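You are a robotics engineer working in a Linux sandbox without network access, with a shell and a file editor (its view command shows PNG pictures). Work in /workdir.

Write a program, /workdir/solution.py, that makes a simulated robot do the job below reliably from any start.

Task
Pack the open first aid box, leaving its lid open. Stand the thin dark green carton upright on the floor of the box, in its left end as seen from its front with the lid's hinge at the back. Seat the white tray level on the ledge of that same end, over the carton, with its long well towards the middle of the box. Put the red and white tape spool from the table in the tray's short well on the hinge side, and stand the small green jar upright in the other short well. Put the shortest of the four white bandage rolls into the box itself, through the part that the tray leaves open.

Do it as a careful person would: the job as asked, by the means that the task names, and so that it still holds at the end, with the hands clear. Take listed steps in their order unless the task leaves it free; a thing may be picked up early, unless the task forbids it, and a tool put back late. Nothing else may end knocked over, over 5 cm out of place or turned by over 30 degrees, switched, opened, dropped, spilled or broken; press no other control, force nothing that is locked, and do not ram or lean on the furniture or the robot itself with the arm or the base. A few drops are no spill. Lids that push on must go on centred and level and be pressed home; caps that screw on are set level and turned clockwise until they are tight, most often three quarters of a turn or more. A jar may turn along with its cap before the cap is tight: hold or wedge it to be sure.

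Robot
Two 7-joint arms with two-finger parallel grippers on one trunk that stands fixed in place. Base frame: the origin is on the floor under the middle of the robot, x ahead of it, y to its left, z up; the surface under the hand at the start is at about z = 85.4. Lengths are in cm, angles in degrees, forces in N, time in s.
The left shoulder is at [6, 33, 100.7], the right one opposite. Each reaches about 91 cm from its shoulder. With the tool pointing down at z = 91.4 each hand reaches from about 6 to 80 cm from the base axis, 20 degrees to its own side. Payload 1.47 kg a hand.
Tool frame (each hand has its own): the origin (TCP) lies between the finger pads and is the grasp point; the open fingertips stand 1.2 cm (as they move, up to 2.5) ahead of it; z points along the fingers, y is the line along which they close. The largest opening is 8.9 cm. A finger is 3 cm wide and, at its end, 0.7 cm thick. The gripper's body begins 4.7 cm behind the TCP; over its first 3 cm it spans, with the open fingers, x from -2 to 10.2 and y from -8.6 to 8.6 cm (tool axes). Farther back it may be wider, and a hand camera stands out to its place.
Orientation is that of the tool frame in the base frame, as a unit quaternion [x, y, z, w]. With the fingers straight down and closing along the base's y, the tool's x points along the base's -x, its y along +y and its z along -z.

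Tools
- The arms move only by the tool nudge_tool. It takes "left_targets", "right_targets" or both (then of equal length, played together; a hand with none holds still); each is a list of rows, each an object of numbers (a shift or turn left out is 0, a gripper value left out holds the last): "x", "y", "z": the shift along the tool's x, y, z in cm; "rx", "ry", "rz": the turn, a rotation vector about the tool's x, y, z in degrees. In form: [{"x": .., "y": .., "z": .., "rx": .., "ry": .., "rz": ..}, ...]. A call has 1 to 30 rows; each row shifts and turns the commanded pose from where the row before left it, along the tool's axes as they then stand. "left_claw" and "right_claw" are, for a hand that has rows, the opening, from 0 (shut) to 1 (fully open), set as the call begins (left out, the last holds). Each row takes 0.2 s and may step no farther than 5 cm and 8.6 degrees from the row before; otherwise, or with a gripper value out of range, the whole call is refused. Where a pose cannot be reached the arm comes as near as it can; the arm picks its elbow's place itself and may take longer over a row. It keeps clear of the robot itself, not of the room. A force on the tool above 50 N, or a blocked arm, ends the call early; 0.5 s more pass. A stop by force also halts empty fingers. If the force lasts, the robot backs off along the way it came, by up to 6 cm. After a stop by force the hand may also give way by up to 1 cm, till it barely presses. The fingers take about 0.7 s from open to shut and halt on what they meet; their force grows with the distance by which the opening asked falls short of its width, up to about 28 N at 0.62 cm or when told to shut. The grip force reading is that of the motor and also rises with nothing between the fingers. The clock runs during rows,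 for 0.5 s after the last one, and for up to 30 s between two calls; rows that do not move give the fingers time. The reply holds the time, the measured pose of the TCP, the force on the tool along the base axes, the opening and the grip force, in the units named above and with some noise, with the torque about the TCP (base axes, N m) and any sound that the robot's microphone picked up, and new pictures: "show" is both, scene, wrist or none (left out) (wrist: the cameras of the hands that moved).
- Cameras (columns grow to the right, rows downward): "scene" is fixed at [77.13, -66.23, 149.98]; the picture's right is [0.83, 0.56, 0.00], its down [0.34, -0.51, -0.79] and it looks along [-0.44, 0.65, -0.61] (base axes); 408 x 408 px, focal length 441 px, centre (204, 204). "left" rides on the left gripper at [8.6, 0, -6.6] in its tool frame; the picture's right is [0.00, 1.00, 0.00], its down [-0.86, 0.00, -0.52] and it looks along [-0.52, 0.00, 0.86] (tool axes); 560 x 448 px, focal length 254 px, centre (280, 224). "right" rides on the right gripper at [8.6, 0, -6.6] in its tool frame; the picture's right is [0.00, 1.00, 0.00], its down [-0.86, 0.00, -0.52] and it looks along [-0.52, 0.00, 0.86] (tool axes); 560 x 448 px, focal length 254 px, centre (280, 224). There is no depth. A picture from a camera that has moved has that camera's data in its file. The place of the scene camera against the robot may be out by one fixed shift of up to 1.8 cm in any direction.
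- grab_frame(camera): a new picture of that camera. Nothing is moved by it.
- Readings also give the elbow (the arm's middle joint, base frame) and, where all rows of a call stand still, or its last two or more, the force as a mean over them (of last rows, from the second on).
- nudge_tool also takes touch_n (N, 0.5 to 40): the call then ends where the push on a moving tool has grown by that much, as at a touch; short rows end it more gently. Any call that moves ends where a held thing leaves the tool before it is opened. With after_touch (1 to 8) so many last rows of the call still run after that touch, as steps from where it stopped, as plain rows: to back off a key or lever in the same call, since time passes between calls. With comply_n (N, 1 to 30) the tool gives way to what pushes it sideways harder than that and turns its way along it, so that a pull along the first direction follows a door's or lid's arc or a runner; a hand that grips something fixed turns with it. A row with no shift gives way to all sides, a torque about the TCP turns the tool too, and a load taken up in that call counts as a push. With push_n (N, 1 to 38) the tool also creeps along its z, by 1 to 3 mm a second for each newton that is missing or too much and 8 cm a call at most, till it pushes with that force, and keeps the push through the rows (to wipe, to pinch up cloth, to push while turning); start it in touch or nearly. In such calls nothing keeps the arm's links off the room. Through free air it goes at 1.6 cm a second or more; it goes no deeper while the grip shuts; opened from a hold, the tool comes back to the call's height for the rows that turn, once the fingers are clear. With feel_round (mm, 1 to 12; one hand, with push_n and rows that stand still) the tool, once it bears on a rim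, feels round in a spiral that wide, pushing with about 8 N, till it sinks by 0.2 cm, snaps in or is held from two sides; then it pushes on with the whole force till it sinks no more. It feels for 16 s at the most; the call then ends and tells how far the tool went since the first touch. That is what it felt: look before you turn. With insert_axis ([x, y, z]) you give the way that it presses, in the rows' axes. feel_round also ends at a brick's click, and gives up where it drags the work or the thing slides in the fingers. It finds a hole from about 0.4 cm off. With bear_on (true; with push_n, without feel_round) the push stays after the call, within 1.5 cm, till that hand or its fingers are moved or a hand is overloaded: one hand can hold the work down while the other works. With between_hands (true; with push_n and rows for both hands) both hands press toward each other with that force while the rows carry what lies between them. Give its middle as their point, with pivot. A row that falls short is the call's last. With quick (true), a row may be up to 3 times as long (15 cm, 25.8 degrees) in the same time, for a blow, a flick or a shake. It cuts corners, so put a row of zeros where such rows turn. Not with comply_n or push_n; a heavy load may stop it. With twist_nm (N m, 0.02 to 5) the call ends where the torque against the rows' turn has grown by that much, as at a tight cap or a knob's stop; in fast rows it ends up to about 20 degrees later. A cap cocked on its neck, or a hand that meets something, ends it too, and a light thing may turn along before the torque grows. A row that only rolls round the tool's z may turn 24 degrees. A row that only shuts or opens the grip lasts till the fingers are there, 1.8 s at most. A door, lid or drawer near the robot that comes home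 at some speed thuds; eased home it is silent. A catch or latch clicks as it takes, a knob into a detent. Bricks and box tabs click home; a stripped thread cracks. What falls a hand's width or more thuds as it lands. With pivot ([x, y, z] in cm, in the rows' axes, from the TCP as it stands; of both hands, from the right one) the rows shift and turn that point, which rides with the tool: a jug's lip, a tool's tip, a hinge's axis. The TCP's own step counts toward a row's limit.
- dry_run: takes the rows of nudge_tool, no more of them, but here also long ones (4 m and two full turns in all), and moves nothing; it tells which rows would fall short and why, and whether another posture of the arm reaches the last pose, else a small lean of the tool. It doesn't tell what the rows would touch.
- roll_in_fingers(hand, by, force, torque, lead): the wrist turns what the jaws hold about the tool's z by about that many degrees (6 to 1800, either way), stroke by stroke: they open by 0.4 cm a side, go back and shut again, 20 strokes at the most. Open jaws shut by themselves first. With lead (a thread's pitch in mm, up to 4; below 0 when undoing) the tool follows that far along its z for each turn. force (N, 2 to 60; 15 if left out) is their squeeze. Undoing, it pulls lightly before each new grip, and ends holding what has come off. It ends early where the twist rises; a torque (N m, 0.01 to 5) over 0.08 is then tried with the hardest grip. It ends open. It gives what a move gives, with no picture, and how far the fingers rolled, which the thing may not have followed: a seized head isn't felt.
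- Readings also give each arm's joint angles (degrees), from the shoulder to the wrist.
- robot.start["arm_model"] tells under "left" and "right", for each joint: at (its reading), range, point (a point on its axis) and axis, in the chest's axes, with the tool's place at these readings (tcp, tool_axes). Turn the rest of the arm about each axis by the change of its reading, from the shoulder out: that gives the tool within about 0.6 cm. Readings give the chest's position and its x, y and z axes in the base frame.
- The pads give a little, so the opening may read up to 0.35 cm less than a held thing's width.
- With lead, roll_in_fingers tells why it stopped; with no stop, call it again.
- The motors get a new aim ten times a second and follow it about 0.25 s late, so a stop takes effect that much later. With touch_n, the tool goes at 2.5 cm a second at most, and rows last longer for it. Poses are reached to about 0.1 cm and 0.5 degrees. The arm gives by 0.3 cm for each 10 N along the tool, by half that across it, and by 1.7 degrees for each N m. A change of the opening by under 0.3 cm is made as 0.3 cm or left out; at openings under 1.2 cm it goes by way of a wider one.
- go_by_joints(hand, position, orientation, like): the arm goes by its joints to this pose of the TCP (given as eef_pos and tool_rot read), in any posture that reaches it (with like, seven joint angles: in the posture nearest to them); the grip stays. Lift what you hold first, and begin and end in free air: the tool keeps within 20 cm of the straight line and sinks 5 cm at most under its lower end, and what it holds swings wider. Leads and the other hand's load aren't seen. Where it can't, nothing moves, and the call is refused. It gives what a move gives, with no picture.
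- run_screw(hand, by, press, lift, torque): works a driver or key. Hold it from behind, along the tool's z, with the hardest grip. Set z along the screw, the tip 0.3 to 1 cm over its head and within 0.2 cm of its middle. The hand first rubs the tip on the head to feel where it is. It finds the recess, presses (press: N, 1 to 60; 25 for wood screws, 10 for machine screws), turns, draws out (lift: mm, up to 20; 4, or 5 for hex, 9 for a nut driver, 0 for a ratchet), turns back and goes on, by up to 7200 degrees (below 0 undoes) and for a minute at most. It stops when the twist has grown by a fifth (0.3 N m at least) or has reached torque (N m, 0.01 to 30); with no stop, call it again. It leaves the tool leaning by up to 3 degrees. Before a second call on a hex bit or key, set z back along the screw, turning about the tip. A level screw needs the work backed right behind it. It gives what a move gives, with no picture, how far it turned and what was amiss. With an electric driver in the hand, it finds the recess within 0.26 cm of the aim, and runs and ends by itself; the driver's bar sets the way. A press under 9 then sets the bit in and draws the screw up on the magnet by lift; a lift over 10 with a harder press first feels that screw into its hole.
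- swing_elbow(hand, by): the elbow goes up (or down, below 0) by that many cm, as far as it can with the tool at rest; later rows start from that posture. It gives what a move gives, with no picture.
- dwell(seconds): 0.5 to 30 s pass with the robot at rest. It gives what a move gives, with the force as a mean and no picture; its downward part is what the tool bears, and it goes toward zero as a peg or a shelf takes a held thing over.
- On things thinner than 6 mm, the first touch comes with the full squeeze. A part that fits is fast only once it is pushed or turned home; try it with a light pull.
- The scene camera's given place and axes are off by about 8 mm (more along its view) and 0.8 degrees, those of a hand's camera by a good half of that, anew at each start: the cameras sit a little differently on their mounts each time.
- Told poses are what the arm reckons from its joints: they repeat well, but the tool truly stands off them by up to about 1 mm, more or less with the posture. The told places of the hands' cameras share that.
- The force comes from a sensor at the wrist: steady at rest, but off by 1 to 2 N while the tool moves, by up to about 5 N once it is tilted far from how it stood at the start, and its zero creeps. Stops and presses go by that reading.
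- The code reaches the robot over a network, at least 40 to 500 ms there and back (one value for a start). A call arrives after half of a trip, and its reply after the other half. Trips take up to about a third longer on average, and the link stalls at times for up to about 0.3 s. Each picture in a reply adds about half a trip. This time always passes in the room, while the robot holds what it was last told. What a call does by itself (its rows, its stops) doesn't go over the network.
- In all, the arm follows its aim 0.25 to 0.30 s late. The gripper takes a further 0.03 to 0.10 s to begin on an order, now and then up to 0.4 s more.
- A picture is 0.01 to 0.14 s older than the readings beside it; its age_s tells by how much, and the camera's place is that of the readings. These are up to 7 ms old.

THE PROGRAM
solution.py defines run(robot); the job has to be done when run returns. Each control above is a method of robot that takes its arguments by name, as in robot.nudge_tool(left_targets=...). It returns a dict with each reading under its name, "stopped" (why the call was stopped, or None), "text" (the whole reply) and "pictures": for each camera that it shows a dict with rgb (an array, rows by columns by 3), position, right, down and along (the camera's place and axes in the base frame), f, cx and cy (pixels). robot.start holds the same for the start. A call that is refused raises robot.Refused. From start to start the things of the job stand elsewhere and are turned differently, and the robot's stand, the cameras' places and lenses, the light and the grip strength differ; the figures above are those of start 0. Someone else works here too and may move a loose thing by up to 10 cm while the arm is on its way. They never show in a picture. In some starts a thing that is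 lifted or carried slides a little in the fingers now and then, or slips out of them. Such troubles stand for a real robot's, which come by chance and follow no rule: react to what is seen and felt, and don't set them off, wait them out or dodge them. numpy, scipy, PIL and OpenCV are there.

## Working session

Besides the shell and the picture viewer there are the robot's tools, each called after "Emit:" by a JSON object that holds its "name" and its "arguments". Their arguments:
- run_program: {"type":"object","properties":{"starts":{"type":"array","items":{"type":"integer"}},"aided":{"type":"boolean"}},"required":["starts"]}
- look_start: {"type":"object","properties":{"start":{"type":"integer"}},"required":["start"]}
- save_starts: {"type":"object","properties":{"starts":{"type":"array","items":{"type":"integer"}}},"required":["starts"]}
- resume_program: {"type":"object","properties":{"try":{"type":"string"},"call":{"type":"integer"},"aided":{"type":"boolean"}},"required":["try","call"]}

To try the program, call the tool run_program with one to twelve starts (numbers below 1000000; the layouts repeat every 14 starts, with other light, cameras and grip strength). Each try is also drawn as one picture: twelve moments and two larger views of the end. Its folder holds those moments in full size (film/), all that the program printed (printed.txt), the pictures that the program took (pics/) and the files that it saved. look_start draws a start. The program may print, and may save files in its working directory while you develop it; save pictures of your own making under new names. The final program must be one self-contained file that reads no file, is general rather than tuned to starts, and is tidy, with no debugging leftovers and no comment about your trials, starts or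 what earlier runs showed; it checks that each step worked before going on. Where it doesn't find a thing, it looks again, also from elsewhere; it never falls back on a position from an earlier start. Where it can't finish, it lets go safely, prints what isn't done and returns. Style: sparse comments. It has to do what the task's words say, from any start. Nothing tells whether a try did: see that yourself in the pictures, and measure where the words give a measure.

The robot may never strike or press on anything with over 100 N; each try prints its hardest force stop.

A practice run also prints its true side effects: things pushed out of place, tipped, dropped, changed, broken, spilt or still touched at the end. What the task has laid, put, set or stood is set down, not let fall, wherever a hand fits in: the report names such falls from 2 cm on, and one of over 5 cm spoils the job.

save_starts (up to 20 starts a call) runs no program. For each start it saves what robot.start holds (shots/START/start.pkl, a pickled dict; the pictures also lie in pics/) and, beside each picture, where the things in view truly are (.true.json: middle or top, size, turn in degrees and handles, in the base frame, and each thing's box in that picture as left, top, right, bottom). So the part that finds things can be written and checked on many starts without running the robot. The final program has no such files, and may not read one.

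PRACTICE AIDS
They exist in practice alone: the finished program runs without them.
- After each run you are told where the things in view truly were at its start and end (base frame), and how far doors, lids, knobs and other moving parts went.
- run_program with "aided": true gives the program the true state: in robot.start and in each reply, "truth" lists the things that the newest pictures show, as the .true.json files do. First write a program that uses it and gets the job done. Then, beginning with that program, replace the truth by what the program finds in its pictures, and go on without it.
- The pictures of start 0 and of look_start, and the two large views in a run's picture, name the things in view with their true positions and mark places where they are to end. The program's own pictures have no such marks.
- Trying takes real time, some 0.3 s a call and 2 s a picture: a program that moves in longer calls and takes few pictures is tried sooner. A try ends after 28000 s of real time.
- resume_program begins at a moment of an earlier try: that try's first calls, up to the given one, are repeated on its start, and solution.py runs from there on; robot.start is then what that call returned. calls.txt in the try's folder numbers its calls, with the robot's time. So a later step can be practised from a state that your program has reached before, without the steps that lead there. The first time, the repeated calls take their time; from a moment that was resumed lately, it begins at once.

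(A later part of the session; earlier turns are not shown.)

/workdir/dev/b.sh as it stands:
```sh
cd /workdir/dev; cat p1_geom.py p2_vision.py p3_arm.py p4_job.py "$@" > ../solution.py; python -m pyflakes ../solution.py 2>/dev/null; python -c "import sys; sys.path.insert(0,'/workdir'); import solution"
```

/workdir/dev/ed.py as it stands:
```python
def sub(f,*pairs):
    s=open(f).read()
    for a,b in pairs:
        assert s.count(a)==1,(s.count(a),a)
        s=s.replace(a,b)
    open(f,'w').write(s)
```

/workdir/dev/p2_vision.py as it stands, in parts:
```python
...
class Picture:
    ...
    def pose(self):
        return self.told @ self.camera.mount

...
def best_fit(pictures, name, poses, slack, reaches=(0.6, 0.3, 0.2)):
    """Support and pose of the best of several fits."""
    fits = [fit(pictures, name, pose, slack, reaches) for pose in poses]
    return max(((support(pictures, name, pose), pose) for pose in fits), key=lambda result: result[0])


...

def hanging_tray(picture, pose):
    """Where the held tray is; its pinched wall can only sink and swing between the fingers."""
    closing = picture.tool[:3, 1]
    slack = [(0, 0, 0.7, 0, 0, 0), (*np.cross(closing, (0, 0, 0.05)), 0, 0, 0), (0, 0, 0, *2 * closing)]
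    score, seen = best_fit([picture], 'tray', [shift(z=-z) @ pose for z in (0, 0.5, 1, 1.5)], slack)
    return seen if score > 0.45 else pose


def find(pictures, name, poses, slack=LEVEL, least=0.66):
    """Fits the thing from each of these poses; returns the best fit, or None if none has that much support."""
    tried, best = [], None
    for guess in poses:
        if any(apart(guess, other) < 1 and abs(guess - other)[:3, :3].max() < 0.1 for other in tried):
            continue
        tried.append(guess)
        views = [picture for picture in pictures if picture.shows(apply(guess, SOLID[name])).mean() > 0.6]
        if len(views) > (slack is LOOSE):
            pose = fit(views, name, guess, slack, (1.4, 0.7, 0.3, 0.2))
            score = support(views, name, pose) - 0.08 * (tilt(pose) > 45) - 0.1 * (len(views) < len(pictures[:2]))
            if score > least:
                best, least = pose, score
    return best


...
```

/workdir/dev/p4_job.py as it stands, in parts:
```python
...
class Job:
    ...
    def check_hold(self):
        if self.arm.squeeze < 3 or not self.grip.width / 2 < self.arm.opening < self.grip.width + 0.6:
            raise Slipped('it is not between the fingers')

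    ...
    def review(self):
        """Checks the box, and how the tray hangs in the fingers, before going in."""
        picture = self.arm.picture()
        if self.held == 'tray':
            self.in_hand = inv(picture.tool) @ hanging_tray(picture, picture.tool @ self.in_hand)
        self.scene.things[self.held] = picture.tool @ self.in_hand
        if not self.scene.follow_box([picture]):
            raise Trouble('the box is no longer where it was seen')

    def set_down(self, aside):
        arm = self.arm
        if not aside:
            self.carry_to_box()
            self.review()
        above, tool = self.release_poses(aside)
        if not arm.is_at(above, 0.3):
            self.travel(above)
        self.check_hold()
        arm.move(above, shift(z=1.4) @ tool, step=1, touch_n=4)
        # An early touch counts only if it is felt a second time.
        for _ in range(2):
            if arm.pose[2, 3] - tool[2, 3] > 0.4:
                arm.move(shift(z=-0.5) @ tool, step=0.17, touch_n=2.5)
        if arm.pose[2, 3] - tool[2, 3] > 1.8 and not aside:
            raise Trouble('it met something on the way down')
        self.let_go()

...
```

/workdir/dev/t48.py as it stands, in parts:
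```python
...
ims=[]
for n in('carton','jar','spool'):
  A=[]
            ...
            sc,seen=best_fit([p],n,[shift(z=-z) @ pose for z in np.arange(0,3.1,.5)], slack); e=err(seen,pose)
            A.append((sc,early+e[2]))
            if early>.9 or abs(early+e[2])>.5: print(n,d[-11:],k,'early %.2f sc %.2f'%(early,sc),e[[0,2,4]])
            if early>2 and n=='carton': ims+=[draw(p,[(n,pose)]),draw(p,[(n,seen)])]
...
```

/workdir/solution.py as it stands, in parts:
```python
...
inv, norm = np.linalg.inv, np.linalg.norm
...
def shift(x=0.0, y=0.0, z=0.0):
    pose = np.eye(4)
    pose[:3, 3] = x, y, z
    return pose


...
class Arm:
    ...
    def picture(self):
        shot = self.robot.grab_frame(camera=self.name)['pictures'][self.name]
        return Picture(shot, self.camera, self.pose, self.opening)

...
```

View /workdir/dev/v/a.png

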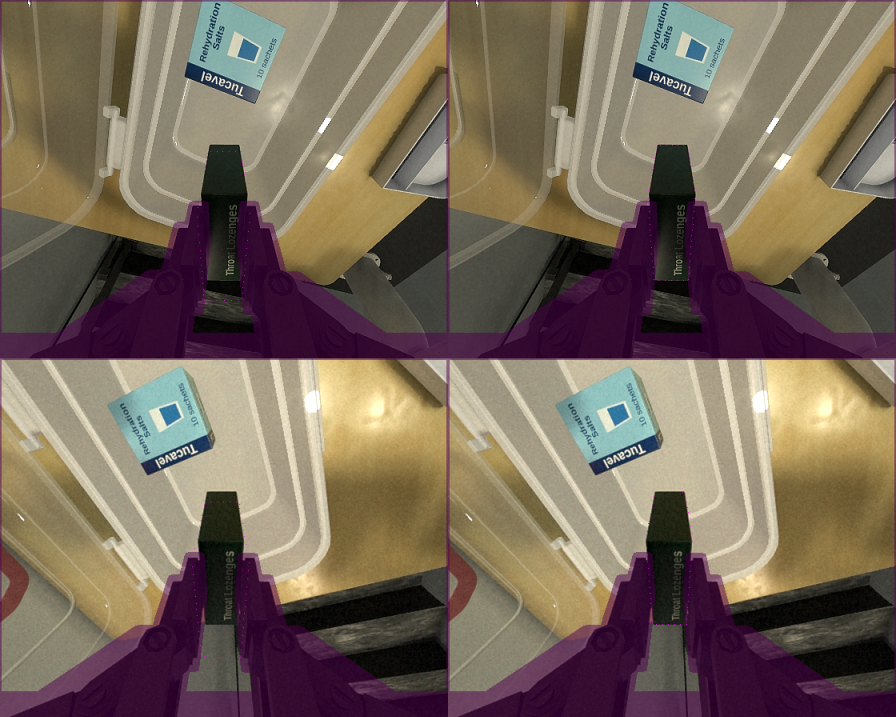

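```bash
cd /workdir/dev; sed -n 7,18p ../runs/026_start100/dbg.txt | cut -c1-200; grep -n "" ../runs/026_start100/calls.txt | sed -n 32,44p | cut -c1-200; sed -n 7,14p ../runs/018_start66/dbg.txt | cut -c1-160
```

```text
[80s p12 cpu0.0] follow ('carton', '[44.58, 21.94, 88.73] yaw 94.2 tilt 0.0')
[82s p12 cpu0.2] pick ('carton', 'left', '[44.58, 21.84, 91.55] yaw -85.6 tilt 180.0', 2.16, 16.6)
[82s p12 cpu0.0] release_poses ((), '[62.29, 9.26, 91.96] yaw -113.9 tilt 180.0')
[87s p13 cpu0.0] review ('[61.92, 3.08, 85.65] yaw -93.9 tilt 0.0', [-0.12, 0.0, 2.93])
[87s p13 cpu0.0] release_poses ((False,), '[62.3, 9.25, 91.96] yaw -113.9 tilt 180.0')
   STOP stopped in row 14 (left hand): the force carton [62.37, 9.24, 94.66] yaw -113.9 tilt 179.8 [0.2, -0.3, -0.4] [0.0, -0.5, 2.9] [-0.01, 0.06, 0.01]
   STOP stopped in row 3 (left hand): the force  carton [62.27, 9.27, 94.68] yaw -113.9 tilt 179.6 [0.0, -0.5, 2.9] [0.1, -0.1, 1.4] [0.02, 0.08, 0.0]
   STOP stopped in row 3 (left hand): the force  carton [62.28, 9.27, 94.68] yaw -113.9 tilt 179.6 [0.1, -0.1, 1.4] [0.0, 0.0, 0.9] [0.01, 0.03, 0.0]
[96s p13 cpu0.0] release_poses ((True,), '[44.7, 21.8, 91.66] yaw -20.0 tilt 180.0')
   let go carton [44.58, 21.76, 96.62] yaw -20.1 tilt 179.7
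[121s p17 cpu0.0] sight ('carton', 2, False)
[128s p19 cpu0.2] sight ('carton', 4, False)
32:32 87.0 s nudge_tool
33:33 87.3 s grab_frame
34:34 93.7 s nudge_tool
35:35 95.0 s nudge_tool
36:36 96.5 s nudge_tool
37:37 102.6 s nudge_tool
38:38 104.3 s nudge_tool
39:39 106.1 s nudge_tool
40:40 108.8 s nudge_tool
41:41 110.0 s go_by_joints
42:42 113.5 s nudge_tool
43:43 113.8 s grab_frame
44:44 115.8 s nudge_tool
[68s p12 cpu0.1] pick ('carton', 'left', '[38.11, 14.18, 91.75] yaw -12.8 tilt 180.0', 2.15, 18.7)
[73s p12 cpu0.1] go_above (False, '[59.2, 4.8, 92.05] yaw -70.1 tilt 180.0')
[73s p13 cpu0.0] review ('[59.22, -1.54, 85.85] yaw -90.0 tilt 0.0', [0.02, 0.0, 2.82])
[73s p13 cpu0.0] go_above (False, '[59.22, 4.78, 92.05] yaw -70.0 tilt 180.0')
   STOP stopped in row 5 (left hand): the held t carton [59.2, 4.78, 102.59] yaw -70.2 tilt 179.7 [-0.1, -0.3, -0.4] [0.1, -0.1, -0.3] [0.02, 0.02, 0.0]
   let go carton [59.2, 4.78, 102.59] yaw -70.2 tilt 179.7
[92s p17 cpu1.6] sight ('carton', 2, '[59.38, 4.64, 89.23] yaw 110.5 tilt 0.0')
[98s p19 cpu0.7] sight ('tray', 2, '[30.47, -4.53, 87.42] yaw 9.7 tilt 0.0')
```

```bash
cd /workdir/dev; sed -i "s/for n in('carton','jar','spool')/for n in('carton','tray')/; s/A.append((sc,early+e\[2\]))/A.append((sc,early+e[2]*(n=='carton'),e[0],e[2],e[4]))/; s/if early>.9 or abs(early+e\[2\])>.5/if e[2]<-.9/" t48.py; python t48.py 3
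```

```text
carton 018_start66 12 early 10.54 sc 0.90 [-0.03 -1.24 -0.27]
carton 025_start85 18 early 1.69 sc 1.00 [ 0.   -1.76  0.88]
carton 025_start87 32 early 2.33 sc 1.00 [ 0.02 -1.99  0.77]
carton 026_start96 18 early 0.91 sc 1.00 [-0.01 -1.03 -0.72]
carton 48 [[ 0.58  0.77  0.96  1.    1.  ]
 [-0.45 -0.28 -0.06  0.34  9.3 ]
 [-0.06 -0.04 -0.    0.04  0.06]
 [-1.99 -1.16 -0.08  0.12  0.2 ]
 [-1.07 -0.92 -0.12  0.85  2.16]]
tray 018_start71 19 early -0.03 sc 0.61 [ 0.09 -1.42  3.47]
tray 46 [[ 0.52  0.56  0.68  0.89  0.93]
 [-0.15 -0.13 -0.05  0.13  2.59]
 [-0.15 -0.08  0.    0.07  0.09]
 [-1.42 -0.61 -0.04  0.05  0.06]
 [-1.17 -0.56  0.04  1.13  3.47]]
```

```bash
cd /workdir/dev; python - <<'E'
from ed import sub
s=open('p2_vision.py').read()
a=s.index('def hanging_tray'); b=s.index('def find(pictures')
open('p2_vision.py','w').write(s[:a]+'''def hanging(picture, name, pose):
    """Where the held carton or tray is; between the fingers it can sink, and the tray can swing."""
    closing = picture.tool[:3, 1]
    slack = [(0, 0, 0.7, 0, 0, 0), (*np.cross(closing, (0, 0, 0.05)), 0, 0, 0)]
    if name == 'tray':
        slack.append((0, 0, 0, *2 * closing))
    score, seen = best_fit([picture], name, [shift(z=-z) @ pose for z in np.arange(0, 2.6, 0.5)], slack)
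    return seen if score > 0.45 else pose


'''+s[b:])
sub('p4_job.py',('''        if self.held == 'tray':
            self.in_hand = inv(picture.tool) @ hanging_tray(picture, picture.tool @ self.in_hand)''','''        if self.held in ('carton', 'tray'):
            self.in_hand = inv(picture.tool) @ hanging(picture, self.held, picture.tool @ self.in_hand)'''),
("and how the tray hangs in","and how the load hangs in"),
('''        if arm.pose[2, 3] - tool[2, 3] > 1.8 and not aside:
''','''        if arm.pose[2, 3] - tool[2, 3] > 1.8 and not aside:
            self.check_hold()
'''))
E
sh b.sh; awk 'length>120{print FILENAME": "FNR": "$0}' p?_*.py; cd ..; wc solution.py; grep -n "#" solution.py | grep -v "# ---"; grep -n "print(\|open(\|pickle\|truth" solution.py; python - <<'E'
import ast,re,collections
src=open('/workdir/solution.py').read(); t=ast.parse(src)
names=[n.name for n in ast.walk(t) if isinstance(n,(ast.FunctionDef,ast.ClassDef))]+[x.id for n in t.body if isinstance(n,ast.Assign) for y in n.targets for x in ast.walk(y) if isinstance(x,ast.Name)]
print([n for n in names if len(re.findall(r'\b'+n+r'\b',src))<2])
E
```

```text
 1504  8522 70587 solution.py
74:# The box's frame lies under its middle, x to its right end and y to the hinge.
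75:# Every other thing has its frame in its middle; the tray's x points to its long well.
332:# An outline runs anticlockwise; its sign is 1 where the channel is brighter inside.
434:        # A face that is seen at a grazing angle mirrors its surroundings.
491:        # A longer roll fits as well, but only at one end.
654:    # Its outline hardly tells which way round it is.
1020:        # Lowered nose first, so that the hand's knuckles and camera stay clear of the ledge and rim.
1063:            # Laid down such that the next grasp can come at a slant from its top end.
1187:    # moving
1228:    # looking
1312:    # handling
1367:            # What can roll is carried low along the box's front, not across its open part.
1370:            # Right above its seat the tray would hide the box from the camera.
1394:        # An early touch counts only if it is felt a second time.
1429:            # Only the print on its side shows which way up it has landed.
1436:            # It is nearly square, so either pair of edges will do for lifting it out.
1438:        # What has toppled, or cannot be taken in a way that fits into the box, is first set aside on the table.
1494:                # The loaded tray is looked at again, but not lifted.
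318:def fine_print(r, g, b):
685:def top_by_print(pictures, name, pose):
919:                pose = top_by_print(self.hiding(pictures, ()), name, pose)
1431:            pose = scene.things[name] = top_by_print(pictures, name, pose)
1466:                print(f'{name}: {trouble}')
1481:            print(f'The hand could not be taken away: {trouble}')
1498:            print(f'Stopped: {trouble}')
1500:        print(f'Not packed: {", ".join(to_do)}' if to_do else 'The box is packed.')
[]
```

Emit:
{"name": "run_program", "arguments": {"starts": [105,106,107,108,109,110,111,112,113,114,115,116]}}

```text
start 105: the program ran to its end; ended at 326 s after 151 calls; force stops 0; side effects: none; picture: runs/027_start105/film.png
truly, at the start (base frame, cm): dark green carton middle [38.2, 13.3, 88.4], turned -96.0 degrees; left end of the first aid box top [56.1, 1.5, 85.6], turned -96.0 degrees; white tray middle [30.5, 2.4, 86.9], turned -82.0 degrees; first aid box ledge top [56.1, 1.6, 94.6], turned -96.0 degrees; tape spool middle [44.4, -29.5, 86.7], turned -76.0 degrees; tray's back well top [33.8, 4.5, 85.6], turned -82.0 degrees; green balm jar middle [33.7, -20.4, 87.8], turned -96.0 degrees; tray's front well top [26.8, 3.5, 85.6], turned -82.0 degrees; short bandage roll middle [58.3, -30.2, 86.6]; first aid box middle [55.8, -4.7, 91.6], turned -96.0 degrees; balm jar lid middle [33.7, -20.4, 90.0], turned -96.0 degrees; white tape cover middle [44.4, -29.5, 86.7], turned -76.0 degrees; red latch middle [71.5, -6.3, 113.5], turned to -20.0 degrees (shut 0.0, open 80.0); first aid box lid middle [70.9, -6.3, 104.6], turned to 115.0 degrees (shut 0.0, open 115.0); light blue carton middle [57.7, -7.1, 88.9], turned -95.0 degrees; red carrying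 handle middle [71.0, -6.3, 101.8], turned to 0.0 degrees (shut 0.0, open 90.0)
truly, at the end (base frame, cm): dark green carton middle [56.1, 1.6, 88.7], turned 154.0 degrees; white tray middle [56.1, 1.5, 96.1], turned -96.0 degrees; first aid box ledge top [56.1, 1.6, 94.6], turned -96.0 degrees; tape spool middle [60.0, 2.9, 96.2], turned -52.0 degrees; tray's back well top [59.8, 2.8, 94.8], turned -96.0 degrees; green balm jar middle [53.0, 3.5, 97.3], turned -53.0 degrees; tray's front well top [52.8, 3.5, 94.8], turned -96.0 degrees; short bandage roll middle [54.3, -13.0, 86.9]; first aid box middle [55.8, -4.7, 91.6], turned -96.0 degrees; gauze packet middle [50.8, -42.0, 85.8]; bandage roll middle [53.2, -33.3, 86.6]; bandage roll middle [63.6, -46.1, 86.6]; balm jar lid middle [53.0, 3.5, 99.5], turned -53.0 degrees; bandage roll middle [67.9, -40.0, 86.7]
truly, parts that move: red latch turns from 0 (shut) to 80 (open) degrees: -20 at the start, -20 to -20 on the way, -20 at the end; first aid box lid turns from 0 (shut) to 115 (open) degrees: 115 at the start, 115 to 115 on the way, 115 at the end; red carrying handle turns from 0 (shut) to 90 (open) degrees: 0 at the start, 0 to 0.2 on the way, 0.2 at the end
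tray: it slipped out of the fingers
The box is packed.

start 106: the program ran to its end; ended at 264 s after 130 calls; force stops 0; side effects: none; picture: runs/027_start106/film.png
truly, at the start (base frame, cm): dark green carton middle [38.6, 21.0, 87.5], turned -98.0 degrees; left end of the first aid box top [57.9, 12.5, 84.7], turned -83.0 degrees; white tray middle [36.5, 7.8, 85.9], turned -16.0 degrees; first aid box ledge top [57.9, 12.6, 93.6], turned -83.0 degrees; tape spool middle [53.5, -20.4, 85.7], turned -63.0 degrees; tray's back well top [35.9, 11.6, 84.7], turned -16.0 degrees; green balm jar middle [41.0, -13.9, 86.9], turned -83.0 degrees; tray's front well top [34.0, 4.9, 84.7], turned -16.0 degrees; short bandage roll middle [67.2, -18.0, 85.7]; first aid box middle [59.0, 6.4, 90.7], turned -83.0 degrees; balm jar lid middle [41.0, -13.9, 89.1], turned -83.0 degrees; red latch middle [74.7, 8.3, 112.6], turned to -20.0 degrees (shut 0.0, open 80.0); first aid box lid middle [74.1, 8.2, 103.6], turned to 115.0 degrees (shut 0.0, open 115.0); light blue carton middle [61.4, 4.4, 88.0], turned -82.0 degrees; red carrying handle middle [74.2, 8.2, 100.9], turned to 0.0 degrees (shut 0.0, open 90.0)
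truly, at the end (base frame, cm): white tray middle [58.0, 12.5, 95.1], turned -83.0 degrees; first aid box ledge top [57.9, 12.6, 93.6], turned -83.0 degrees; tape spool middle [61.4, 14.5, 95.2], turned 21.0 degrees; tray's back well top [61.3, 14.5, 93.9], turned -83.0 degrees; green balm jar middle [54.5, 13.7, 96.4], turned -9.0 degrees; tray's front well top [54.3, 13.6, 93.9], turned -83.0 degrees; short bandage roll middle [59.4, -2.0, 86.0]; first aid box middle [59.0, 6.4, 90.7], turned -83.0 degrees; balm jar lid middle [54.5, 13.7, 98.6], turned -9.0 degrees; gauze packet middle [62.5, -31.2, 84.9]; white tape cover middle [61.4, 14.5, 95.3], turned 21.0 degrees; bandage roll middle [62.8, -22.0, 85.6]
truly, parts that move: red latch turns from 0 (shut) to 80 (open) degrees: -20 at the start, -20 to -20 on the way, -20 at the end; first aid box lid turns from 0 (shut) to 115 (open) degrees: 115 at the start, 115 to 115 on the way, 115 at the end; red carrying handle turns from 0 (shut) to 90 (open) degrees: 0 at the start, 0 to 0.1 on the way, 0.1 at the end
The box is packed.

start 107: the program ran to its end; ended at 285 s after 130 calls; force stops 0; side effects: none; picture: runs/027_start107/film.png
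truly, at the start (base frame, cm): dark green carton middle [36.1, 19.5, 87.7], turned 30.0 degrees; left end of the first aid box top [56.7, 6.0, 84.9], turned -95.0 degrees; white tray middle [27.5, 6.0, 86.1], turned 146.0 degrees; first aid box ledge top [56.7, 6.1, 93.8], turned -95.0 degrees; tape spool middle [45.4, -25.2, 85.9], turned -75.0 degrees; tray's back well top [26.9, 2.2, 84.9], turned 146.0 degrees; green balm jar middle [34.6, -16.2, 87.1], turned -95.0 degrees; tray's front well top [30.8, 8.0, 84.9], turned 146.0 degrees; short bandage roll middle [59.4, -25.7, 85.9]; first aid box middle [56.5, -0.2, 90.9], turned -95.0 degrees; balm jar lid middle [34.6, -16.2, 89.3], turned -95.0 degrees; white tape cover middle [45.4, -25.2, 86.0], turned -75.0 degrees; red latch middle [72.2, -1.6, 112.8], turned to -20.0 degrees (shut 0.0, open 80.0); light blue carton middle [58.4, -2.6, 88.2], turned -94.0 degrees; bandage roll middle [54.6, -28.6, 85.8]; first aid box lid middle [71.6, -1.5, 103.8], turned to 115.0 degrees (shut 0.0, open 115.0)
truly, at the end (base frame, cm): dark green carton middle [56.7, 5.9, 88.0], turned 15.0 degrees; left end of the first aid box top [56.7, 6.0, 84.9], turned -95.0 degrees; white tray middle [56.7, 5.9, 95.3], turned -96.0 degrees; first aid box ledge top [56.7, 6.1, 93.8], turned -95.0 degrees; tape spool middle [60.6, 7.2, 95.4], turned -85.0 degrees; tray's back well top [60.4, 7.2, 94.1], turned -96.0 degrees; green balm jar middle [53.3, 7.8, 96.6], turned -87.0 degrees; tray's front well top [53.4, 7.8, 94.1], turned -96.0 degrees; short bandage roll middle [55.3, -8.6, 86.2]; first aid box middle [56.5, -0.2, 90.9], turned -95.0 degrees; gauze packet middle [52.0, -37.6, 85.1]; bandage roll middle [54.5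, -28.7, 85.8]; balm jar lid middle [53.3, 7.8, 98.8], turned -87.0 degrees; bandage roll middle [64.8, -41.5, 85.8]
truly, parts that move: red latch turns from 0 (shut) to 80 (open) degrees: -20 at the start, -20 to -20 on the way, -20 at the end; first aid box lid turns from 0 (shut) to 115 (open) degrees: 115 at the start, 115 to 115 on the way, 115 at the end; red carrying handle turns from 0 (shut) to 90 (open) degrees: 0 at the start, 0 to 0.1 on the way, 0.1 at the end
The box is packed.

start 108: the program ran to its end; ended at 281 s after 132 calls; force stops 0; side effects: none; picture: runs/027_start108/film.png
truly, at the start (base frame, cm): dark green carton middle [38.1, 14.2, 87.2], turned -103.0 degrees; left end of the first aid box top [59.2, 4.8, 84.4], turned -90.0 degrees; white tray middle [30.5, -4.5, 85.7], turned 10.0 degrees; first aid box ledge top [59.2, 4.9, 93.4], turned -90.0 degrees; tape spool middle [50.7, -27.4, 85.5], turned -70.0 degrees; tray's back well top [28.3, -1.3, 84.4], turned 10.0 degrees; green balm jar middle [39.1, -19.4, 86.6], turned -90.0 degrees; tray's front well top [29.5, -8.2, 84.4], turned 10.0 degrees; short bandage roll middle [64.7, -26.6, 85.4]; first aid box middle [59.5, -1.4, 90.4], turned -90.0 degrees; balm jar lid middle [39.1, -19.4, 88.8], turned -90.0 degrees; white tape cover middle [50.7, -27.4, 85.5], turned -70.0 degrees
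truly, at the end (base frame, cm): dark green carton middle [59.1, 4.7, 87.5], turned 160.0 degrees; left end of the first aid box top [59.2, 4.8, 84.4], turned -90.0 degrees; white tray middle [59.2, 4.8, 94.9], turned -90.0 degrees; first aid box ledge top [59.2, 4.9, 93.4], turned -90.0 degrees; tape spool middle [62.9, 6.4, 95.0], turned -72.0 degrees; tray's back well top [62.7, 6.4, 93.6], turned -90.0 degrees; green balm jar middle [55.8, 6.5, 96.1], turned -106.0 degrees; tray's front well top [55.7, 6.4, 93.6], turned -90.0 degrees; short bandage roll middle [58.9, -9.9, 85.7]; first aid box middle [59.5, -1.4, 90.4], turned -90.0 degrees; gauze packet middle [58.4, -39.1, 84.6]; bandage roll middle [59.9, -29.9, 85.4]; balm jar lid middle [55.8, 6.5, 98.3], turned -106.0 degrees
truly, parts that move: red latch turns from 0 (shut) to 80 (open) degrees: -20 at the start, -20 to -20 on the way, -20 at the end; first aid box lid turns from 0 (shut) to 115 (open) degrees: 115 at the start, 115 to 115 on the way, 115 at the end; red carrying handle turns from 0 (shut) to 90 (open) degrees: 0 at the start, 0 to 0.1 on the way, 0.1 at the end
The box is packed.

start 109: the program ran to its end; ended at 279 s after 129 calls; force stops 0; side effects: none; picture: runs/027_start109/film.png
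truly, at the start (base frame, cm): dark green carton middle [34.1, 19.6, 88.7], turned -127.0 degrees; left end of the first aid box top [57.0, 9.1, 85.9], turned -87.0 degrees; white tray middle [36.9, 6.2, 87.1], turned -157.0 degrees; first aid box ledge top [57.0, 9.2, 94.8], turned -87.0 degrees; tape spool middle [50.3, -23.5, 86.9], turned -67.0 degrees; tray's back well top [39.8, 3.6, 85.9], turned -157.0 degrees; green balm jar middle [38.3, -16.1, 88.1], turned -87.0 degrees; tray's front well top [37.1, 10.0, 85.9], turned -157.0 degrees; short bandage roll middle [64.2, -22.0, 86.8]; first aid box middle [57.7, 2.9, 91.9], turned -87.0 degrees; red latch middle [73.5, 3.7, 113.8], turned to -20.0 degrees (shut 0.0, open 80.0); balm jar lid middle [38.3, -16.1, 90.3], turned -87.0 degrees; first aid box lid middle [72.9, 3.7, 104.8], turned to 115.0 degrees (shut 0.0, open 115.0); light blue carton middle [59.9, 0.8, 89.2], turned -86.0 degrees; red carrying handle middle [73.0, 3.7, 102.1], turned to 0.0 degrees (shut 0.0, open 90.0)
truly, at the end (base frame, cm): dark green carton middle [57.2, 9.0, 89.0], turned -157.0 degrees; left end of the first aid box top [57.0, 9.1, 85.9], turned -87.0 degrees; white tray middle [57.0, 9.0, 96.3], turned -87.0 degrees; first aid box ledge top [57.0, 9.2, 94.8], turned -87.0 degrees; tape spool middle [60.6, 10.7, 96.4], turned -83.0 degrees; tray's back well top [60.5, 10.8, 95.1], turned -87.0 degrees; green balm jar middle [53.6, 10.5, 97.6], turned -113.0 degrees; tray's front well top [53.5, 10.4, 95.1], turned -87.0 degrees; short bandage roll middle [57.6, -5.6, 87.2]; first aid box middle [57.7, 2.9, 91.9], turned -87.0 degrees; gauze packet middle [58.6, -34.8, 86.1]; balm jar lid middle [53.6, 10.5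, 99.8], turned -113.0 degrees; bandage roll middle [59.8, -25.5, 86.8]; white tape cover middle [60.6, 10.7, 96.4], turned -83.0 degrees
truly, parts that move: red latch turns from 0 (shut) to 80 (open) degrees: -20 at the start, -20 to -20 on the way, -20 at the end; first aid box lid turns from 0 (shut) to 115 (open) degrees: 115 at the start, 115 to 115 on the way, 115 at the end; red carrying handle turns from 0 (shut) to 90 (open) degrees: 0 at the start, 0 to 0.1 on the way, 0.1 at the end
The box is packed.

start 110: the program ran to its end; ended at 271 s after 129 calls; force stops 0; side effects: none; picture: runs/027_start110/film.png
truly, at the start (base frame, cm): dark green carton middle [45.9, 11.4, 88.4], turned -96.0 degrees; left end of the first aid box top [63.8, -0.2, 85.6], turned -96.0 degrees; white tray middle [40.1, -9.0, 86.8], turned -171.0 degrees; first aid box ledge top [63.8, -0.1, 94.5], turned -96.0 degrees; tape spool middle [52.2, -31.4, 86.6], turned -76.0 degrees; tray's back well top [42.2, -12.2, 85.6], turned -171.0 degrees; green balm jar middle [41.5, -22.3, 87.8], turned -96.0 degrees; tray's front well top [41.2, -5.2, 85.6], turned -171.0 degrees; short bandage roll middle [66.2, -32.0, 86.6]; first aid box middle [63.5, -6.4, 91.6], turned -96.0 degrees; balm jar lid middle [41.5, -22.3, 90.0], turned -96.0 degrees; white tape cover middle [52.2, -31.4, 86.7], turned -76.0 degrees
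truly, at the end (base frame, cm): dark green carton middle [63.9, -0.2, 88.7], turned -146.0 degrees; left end of the first aid box top [63.8, -0.2, 85.6], turned -96.0 degrees; white tray middle [63.9, -0.2, 96.0], turned -95.0 degrees; first aid box ledge top [63.8, -0.1, 94.5], turned -96.0 degrees; tape spool middle [67.7, 1.1, 96.1], turned -89.0 degrees; tray's back well top [67.5, 1.1, 94.8], turned -95.0 degrees; green balm jar middle [60.6, 1.7, 97.3], turned -118.0 degrees; tray's front well top [60.5, 1.7, 94.8], turned -95.0 degrees; short bandage roll middle [62.2, -14.8, 86.9]; first aid box middle [63.5, -6.4, 91.6], turned -96.0 degrees; gauze packet middle [58.7, -43.8, 85.8]; bandage roll middle [61.2, -34.6, 86.5]
truly, parts that move: first aid box lid turns from 0 (shut) to 115 (open) degrees: 115 at the start, 115 to 115 on the way, 115 at the end; red carrying handle turns from 0 (shut) to 90 (open) degrees: 0 at the start, 0 to 0.1 on the way, 0.1 at the end
The box is packed.

start 111: the program ran to its end; ended at 278 s after 133 calls; force stops 0; side effects: none; picture: runs/027_start111/film.png
truly, at the start (base frame, cm): dark green carton middle [38.4, 9.9, 88.3], turned 35.0 degrees; left end of the first aid box top [59.4, -0.9, 85.5], turned -95.0 degrees; white tray middle [39.5, -10.6, 86.7], turned 71.0 degrees; first aid box ledge top [59.4, -0.8, 94.4], turned -95.0 degrees; tape spool middle [48.0, -32.1, 86.5], turned -75.0 degrees; tray's back well top [35.7, -11.0, 85.5], turned 71.0 degrees; green balm jar middle [37.2, -23.1, 87.7], turned -95.0 degrees; tray's front well top [42.3, -13.2, 85.5], turned 71.0 degrees; short bandage roll middle [61.9, -32.7, 86.4]; first aid box middle [59.1, -7.1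, 91.4], turned -95.0 degrees; balm jar lid middle [37.2, -23.1, 89.9], turned -95.0 degrees; light blue carton middle [61.0, -9.6, 88.8], turned -94.0 degrees; red latch middle [74.8, -8.6, 113.3], turned to -20.0 degrees (shut 0.0, open 80.0)
truly, at the end (base frame, cm): dark green carton middle [59.5, -0.9, 88.6], turned -5.0 degrees; white tray middle [59.4, -1.1, 95.9], turned -96.0 degrees; first aid box ledge top [59.4, -0.8, 94.4], turned -95.0 degrees; tape spool middle [63.3, 0.3, 96.0], turned -83.0 degrees; tray's back well top [63.0, 0.2, 94.7], turned -96.0 degrees; green balm jar middle [56.1, 1.0, 97.2], turned -73.0 degrees; tray's front well top [56.1, 0.9, 94.7], turned -96.0 degrees; short bandage roll middle [57.9, -15.5, 86.7]; first aid box middle [59.1, -7.1, 91.4], turned -95.0 degrees; gauze packet middle [54.5, -44.6, 85.7]; bandage roll middle [56.9, -35.6, 86.4]
truly, parts that move: red latch turns from 0 (shut) to 80 (open) degrees: -20 at the start, -20 to -20 on the way, -20 at the end; first aid box lid turns from 0 (shut) to 115 (open) degrees: 115 at the start, 115 to 115 on the way, 115 at the end; red carrying handle turns from 0 (shut) to 90 (open) degrees: 0 at the start, 0 to 0.1 on the way, 0.1 at the end
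The box is packed.

start 112: the program ran to its end; ended at 376 s after 159 calls; force stops 0; side effects: none; picture: runs/027_start112/film.png
truly, at the start (base frame, cm): dark green carton middle [35.9, 11.9, 87.6], turned -97.0 degrees; left end of the first aid box top [58.4, 1.8, 84.8], turned -93.0 degrees; white tray middle [33.2, -4.7, 86.0], turned 34.0 degrees; first aid box ledge top [58.4, 1.9, 93.7], turned -93.0 degrees; tape spool middle [48.6, -29.9, 85.8], turned -73.0 degrees; tray's back well top [29.9, -2.7, 84.8], turned 34.0 degrees; green balm jar middle [37.3, -21.5, 87.0], turned -93.0 degrees; tray's front well top [33.8, -8.6, 84.8], turned 34.0 degrees; short bandage roll middle [62.5, -29.8, 85.8]; first aid box middle [58.4, -4.4, 90.8], turned -93.0 degrees; balm jar lid middle [37.3, -21.5, 89.2], turned -93.0 degrees; red latch middle [74.3, -5.1, 112.7], turned to -20.0 degrees (shut 0.0, open 80.0); first aid box lid middle [73.7, -5.1, 103.7], turned to 115.0 degrees (shut 0.0, open 115.0); light blue carton middle [60.5, -6.7, 88.1], turned -92.0 degrees; red carrying handle middle [73.8, -5.1, 101.0], turned to 0.0 degrees (shut 0.0, open 90.0); white tape cover middle [48.6, -29.9, 85.9], turned -73.0 degrees
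truly, at the end (base frame, cm): dark green carton middle [58.5, 1.9, 87.9], turned -143.0 degrees; white tray middle [58.4, 1.8, 95.2], turned -93.0 degrees; first aid box ledge top [58.4, 1.9, 93.7], turned -93.0 degrees; tape spool middle [62.2, 3.2, 95.3], turned -77.0 degrees; tray's back well top [62.0, 3.3, 94.0], turned -93.0 degrees; green balm jar middle [55.1, 3.6, 96.5], turned -160.0 degrees; tray's front well top [55.0, 3.6, 94.0], turned -93.0 degrees; short bandage roll middle [57.5, -12.8, 86.1]; first aid box middle [58.4, -4.4, 90.8], turned -93.0 degrees; gauze packet middle [55.8, -42.0, 85.0]; bandage roll middle [57.8, -33.1, 85.7]; balm jar lid middle [55.1, 3.6, 98.7], turned -160.0 degrees
truly, parts that move: red latch turns from 0 (shut) to 80 (open) degrees: -20 at the start, -20 to -20 on the way, -20 at the end; first aid box lid turns from 0 (shut) to 115 (open) degrees: 115 at the start, 115 to 115 on the way, 115 at the end; red carrying handle turns from 0 (shut) to 90 (open) degrees: 0 at the start, 0 to 0.2 on the way, 0.2 at the end
tray: it slipped out of the fingers
The box is packed.

start 113: the program ran to its end; ended at 299 s after 133 calls; force stops 0; side effects: none; picture: runs/027_start113/film.png
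truly, at the start (base frame, cm): dark green carton middle [39.3, 18.2, 87.8], turned 1.0 degrees; left end of the first aid box top [60.4, 6.8, 85.0], turned -95.0 degrees; white tray middle [31.9, 6.7, 86.2], turned 94.0 degrees; first aid box ledge top [60.4, 6.9, 93.9], turned -95.0 degrees; tape spool middle [49.2, -24.5, 86.0], turned -75.0 degrees; tray's back well top [28.5, 4.9, 85.0], turned 94.0 degrees; green balm jar middle [38.4, -15.6, 87.2], turned -95.0 degrees; tray's front well top [35.5, 5.3, 85.0], turned 94.0 degrees; short bandage roll middle [63.2, -25.0, 85.9]; first aid box middle [60.2, 0.6, 90.9], turned -95.0 degrees; balm jar lid middle [38.4, -15.6, 89.4], turned -95.0 degrees; white tape cover middle [49.2, -24.5, 86.0], turned -75.0 degrees; red latch middle [76.0, -0.8, 112.8], turned to -20.0 degrees (shut 0.0, open 80.0); light blue carton middle [62.1, -1.8, 88.3], turned -94.0 degrees
truly, at the end (base frame, cm): dark green carton middle [60.4, 6.7, 88.1], turned -25.0 degrees; white tray middle [60.5, 6.7, 95.4], turned -95.0 degrees; first aid box ledge top [60.4, 6.9, 93.9], turned -95.0 degrees; tape spool middle [64.2, 7.9, 95.5], turned -79.0 degrees; tray's back well top [64.1, 8.0, 94.2], turned -95.0 degrees; green balm jar middle [57.2, 8.5, 96.7], turned -79.0 degrees; tray's front well top [57.1, 8.6, 94.2], turned -95.0 degrees; short bandage roll middle [58.8, -7.8, 86.2]; first aid box middle [60.2, 0.6, 90.9], turned -95.0 degrees; gauze packet middle [55.9, -36.9, 85.2]; bandage roll middle [58.5, -27.1, 86.1]; balm jar lid middle [57.2, 8.5, 98.9], turned -79.0 degrees
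truly, parts that move: red latch turns from 0 (shut) to 80 (open) degrees: -20 at the start, -20 to -20 on the way, -20 at the end; first aid box lid turns from 0 (shut) to 115 (open) degrees: 115 at the start, 115 to 115 on the way, 115 at the end; red carrying handle turns from 0 (shut) to 90 (open) degrees: 0 at the start, 0 to 0.1 on the way, 0.1 at the end
The box is packed.

start 114: the program ran to its end; ended at 335 s after 131 calls; force stops 0; side effects: none; picture: runs/027_start114/film.png
truly, at the start (base frame, cm): dark green carton middle [44.6, 21.9, 88.4], turned 5.0 degrees; left end of the first aid box top [62.4, 9.3, 85.6], turned -94.0 degrees; white tray middle [33.5, 4.4, 86.9], turned -3.0 degrees; first aid box ledge top [62.4, 9.4, 94.5], turned -94.0 degrees; tape spool middle [51.8, -22.2, 86.7], turned -74.0 degrees; tray's back well top [32.1, 7.9, 85.6], turned -3.0 degrees; green balm jar middle [40.8, -13.5, 87.8], turned -94.0 degrees; tray's front well top [31.7, 0.9, 85.6], turned -3.0 degrees; short bandage roll middle [65.8, -22.4, 86.6]; first aid box middle [62.3, 3.1, 91.6], turned -94.0 degrees; balm jar lid middle [40.8, -13.5, 90.0], turned -94.0 degrees
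truly, at the end (base frame, cm): dark green carton middle [62.3, 9.2, 88.7], turned -24.0 degrees; left end of the first aid box top [62.4, 9.3, 85.6], turned -94.0 degrees; white tray middle [62.3, 9.2, 96.1], turned -94.0 degrees; first aid box ledge top [62.4, 9.4, 94.5], turned -94.0 degrees; tape spool middle [66.1, 10.7, 96.2], turned -93.0 degrees; tray's back well top [66.0, 10.6, 94.8], turned -94.0 degrees; green balm jar middle [58.9, 11.2, 97.3], turned -120.0 degrees; tray's front well top [59.0, 11.1, 94.8], turned -94.0 degrees; short bandage roll middle [61.0, -5.2, 86.9]; first aid box middle [62.3, 3.1, 91.6], turned -94.0 degrees; gauze packet middle [58.7, -34.4, 85.8]; balm jar lid middle [58.9, 11.2, 99.5], turned -120.0 degrees; bandage roll middle [60.6, -25.7, 86.5]
truly, parts that move: red latch turns from 0 (shut) to 80 (open) degrees: -20 at the start, -20 to -20 on the way, -20 at the end; first aid box lid turns from 0 (shut) to 115 (open) degrees: 115 at the start, 115 to 115 on the way, 115 at the end; red carrying handle turns from 0 (shut) to 90 (open) degrees: 0 at the start, 0 to 0.2 on the way, 0.2 at the end
The box is packed.

start 115: the program ran to its end; ended at 361 s after 134 calls; force stops 0; side effects: none; picture: runs/027_start115/film.png
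truly, at the start (base frame, cm): dark green carton middle [37.5, 9.2, 87.3], turned -62.0 degrees; left end of the first aid box top [57.5, -0.6, 84.5], turned -95.0 degrees; white tray middle [31.1, -7.6, 85.8], turned 36.0 degrees; first aid box ledge top [57.5, -0.5, 93.4], turned -95.0 degrees; tape spool middle [46.2, -31.8, 85.6], turned -75.0 degrees; tray's back well top [27.7, -5.7, 84.5], turned 36.0 degrees; green balm jar middle [35.3, -22.8, 86.7], turned -95.0 degrees; tray's front well top [31.8, -11.4, 84.5], turned 36.0 degrees; short bandage roll middle [60.1, -32.3, 85.5]; first aid box middle [57.2, -6.8, 90.5], turned -95.0 degrees; balm jar lid middle [35.3, -22.8, 88.9], turned -95.0 degrees; white tape cover middle [46.2, -31.8, 85.6], turned -75.0 degrees; light blue carton middle [59.1, -9.2, 87.8], turned -94.0 degrees; red latch middle [73.0, -8.2, 112.4], turned to -20.0 degrees (shut 0.0, open 80.0); first aid box lid middle [72.4, -8.2, 103.4], turned to 115.0 degrees (shut 0.0, open 115.0); red carrying handle middle [72.5, -8.2, 100.7], turned to 0.0 degrees (shut 0.0, open 90.0)
truly, at the end (base frame, cm): dark green carton middle [57.8, -0.6, 87.6], turned 155.0 degrees; white tray middle [57.7, -0.6, 95.0], turned -95.0 degrees; first aid box ledge top [57.6, -0.5, 93.4], turned -95.0 degrees; tape spool middle [61.5, 0.8, 95.1], turned -84.0 degrees; tray's back well top [61.3, 0.7, 93.7], turned -95.0 degrees; green balm jar middle [54.3, 1.4, 96.2], turned 169.0 degrees; tray's front well top [54.3, 1.4, 93.7], turned -95.0 degrees; short bandage roll middle [56.0, -15.1, 85.8]; first aid box middle [57.3, -6.8, 90.5], turned -95.0 degrees; gauze packet middle [52.7, -44.2, 84.7]; bandage roll middle [55.2, -35.3, 85.4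]
truly, parts that move: red latch turns from 0 (shut) to 80 (open) degrees: -20 at the start, -20 to -20 on the way, -20 at the end; first aid box lid turns from 0 (shut) to 115 (open) degrees: 115 at the start, 115 to 115 on the way, 115 at the end; red carrying handle turns from 0 (shut) to 90 (open) degrees: 0 at the start, 0 to 0.2 on the way, 0.2 at the end
The box is packed.

start 116: the program ran to its end; ended at 276 s after 130 calls; force stops 0; side effects: none; picture: runs/027_start116/film.png
truly, at the start (base frame, cm): dark green carton middle [34.1, 20.1, 87.6], turned -83.0 degrees; left end of the first aid box top [54.1, 12.6, 84.8], turned -83.0 degrees; white tray middle [28.1, 5.9, 86.1], turned 44.0 degrees; first aid box ledge top [54.1, 12.7, 93.8], turned -83.0 degrees; tape spool middle [49.4, -20.3, 85.9], turned -63.0 degrees; tray's back well top [24.5, 7.3, 84.8], turned 44.0 degrees; green balm jar middle [37.0, -13.8, 87.0], turned -83.0 degrees; tray's front well top [29.4, 2.2, 84.8], turned 44.0 degrees; short bandage roll middle [63.2, -18.0, 85.8]; first aid box middle [55.1, 6.5, 90.8], turned -83.0 degrees; balm jar lid middle [37.0, -13.8, 89.2], turned -83.0 degrees; red latch middle [70.8, 8.3, 112.7], turned to -20.0 degrees (shut 0.0, open 80.0); first aid box lid middle [70.2, 8.2, 103.8], turned to 115.0 degrees (shut 0.0, open 115.0); light blue carton middle [57.5, 4.5, 88.1], turned -82.0 degrees; red carrying handle middle [70.4, 8.2, 101.0], turned to 0.0 degrees (shut 0.0, open 90.0); white tape cover middle [49.4, -20.3, 85.9], turned -63.0 degrees
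truly, at the end (base frame, cm): dark green carton middle [54.1, 12.5, 87.9], turned 167.0 degrees; left end of the first aid box top [54.1, 12.6, 84.8], turned -83.0 degrees; white tray middle [54.0, 12.6, 95.3], turned -83.0 degrees; first aid box ledge top [54.1, 12.7, 93.8], turned -83.0 degrees; tape spool middle [57.6, 14.6, 95.4], turned 20.0 degrees; tray's back well top [57.3, 14.6, 94.0], turned -83.0 degrees; green balm jar middle [50.5, 13.8, 96.5], turned -18.0 degrees; tray's front well top [50.4, 13.8, 94.0], turned -83.0 degrees; short bandage roll middle [55.6, -2.0, 86.1]; first aid box middle [55.1, 6.5, 90.8], turned -83.0 degrees; balm jar lid middle [50.5, 13.8, 98.7], turned -18.0 degrees; gauze packet middle [58.4, -31.1, 85.0]; white tape cover middle [57.6, 14.6, 95.4], turned 20.0 degrees; bandage roll middle [58.9, -21.7, 85.8]
truly, parts that move: red latch turns from 0 (shut) to 80 (open) degrees: -20 at the start, -20 to -20 on the way, -20 at the end; first aid box lid turns from 0 (shut) to 115 (open) degrees: 115 at the start, 115 to 115 on the way, 115 at the end; red carrying handle turns from 0 (shut) to 90 (open) degrees: 0 at the start, 0 to 0.1 on the way, 0.1 at the end
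The box is packed.
```

View /workdir/runs/027_start106/film.png

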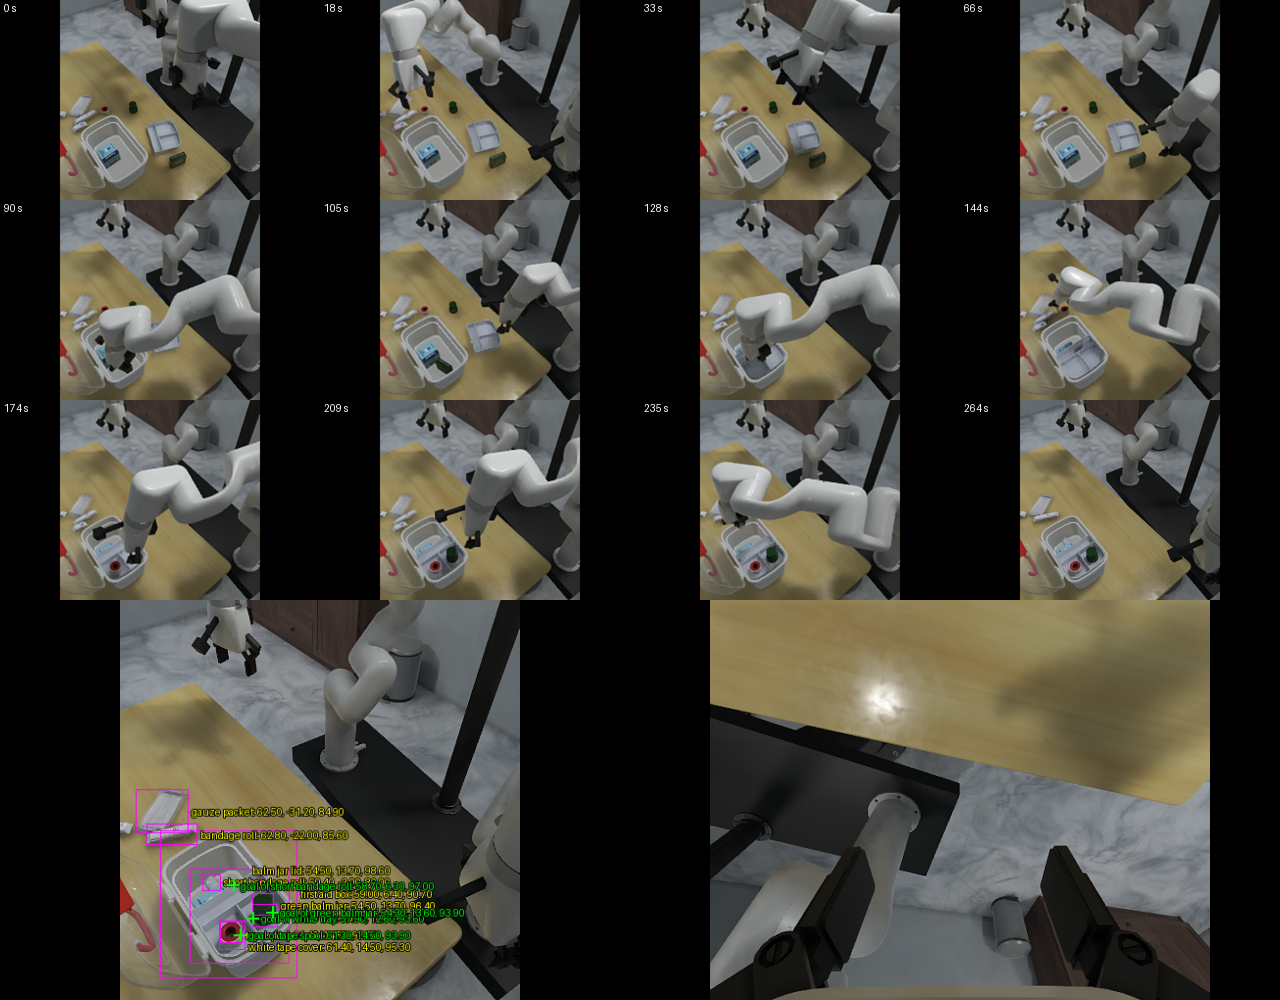

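```bash
cd /workdir/dev; mkdir -p old27; cp p?_*.py old27/; cp ../solution.py old27/; python - <<'E'
import glob,cv2,numpy as np
f=sorted(x for x in glob.glob('/workdir/runs/027_start106/pics/*.png') if '/000_' not in x); print(len(f))
cv2.imwrite('v/a.png',cv2.resize(np.hstack([cv2.imread(f[i]) for i in(14,-4,-1)]),None,fx=.7,fy=.7,interpolation=cv2.INTER_AREA))
E
```

```text
45
```

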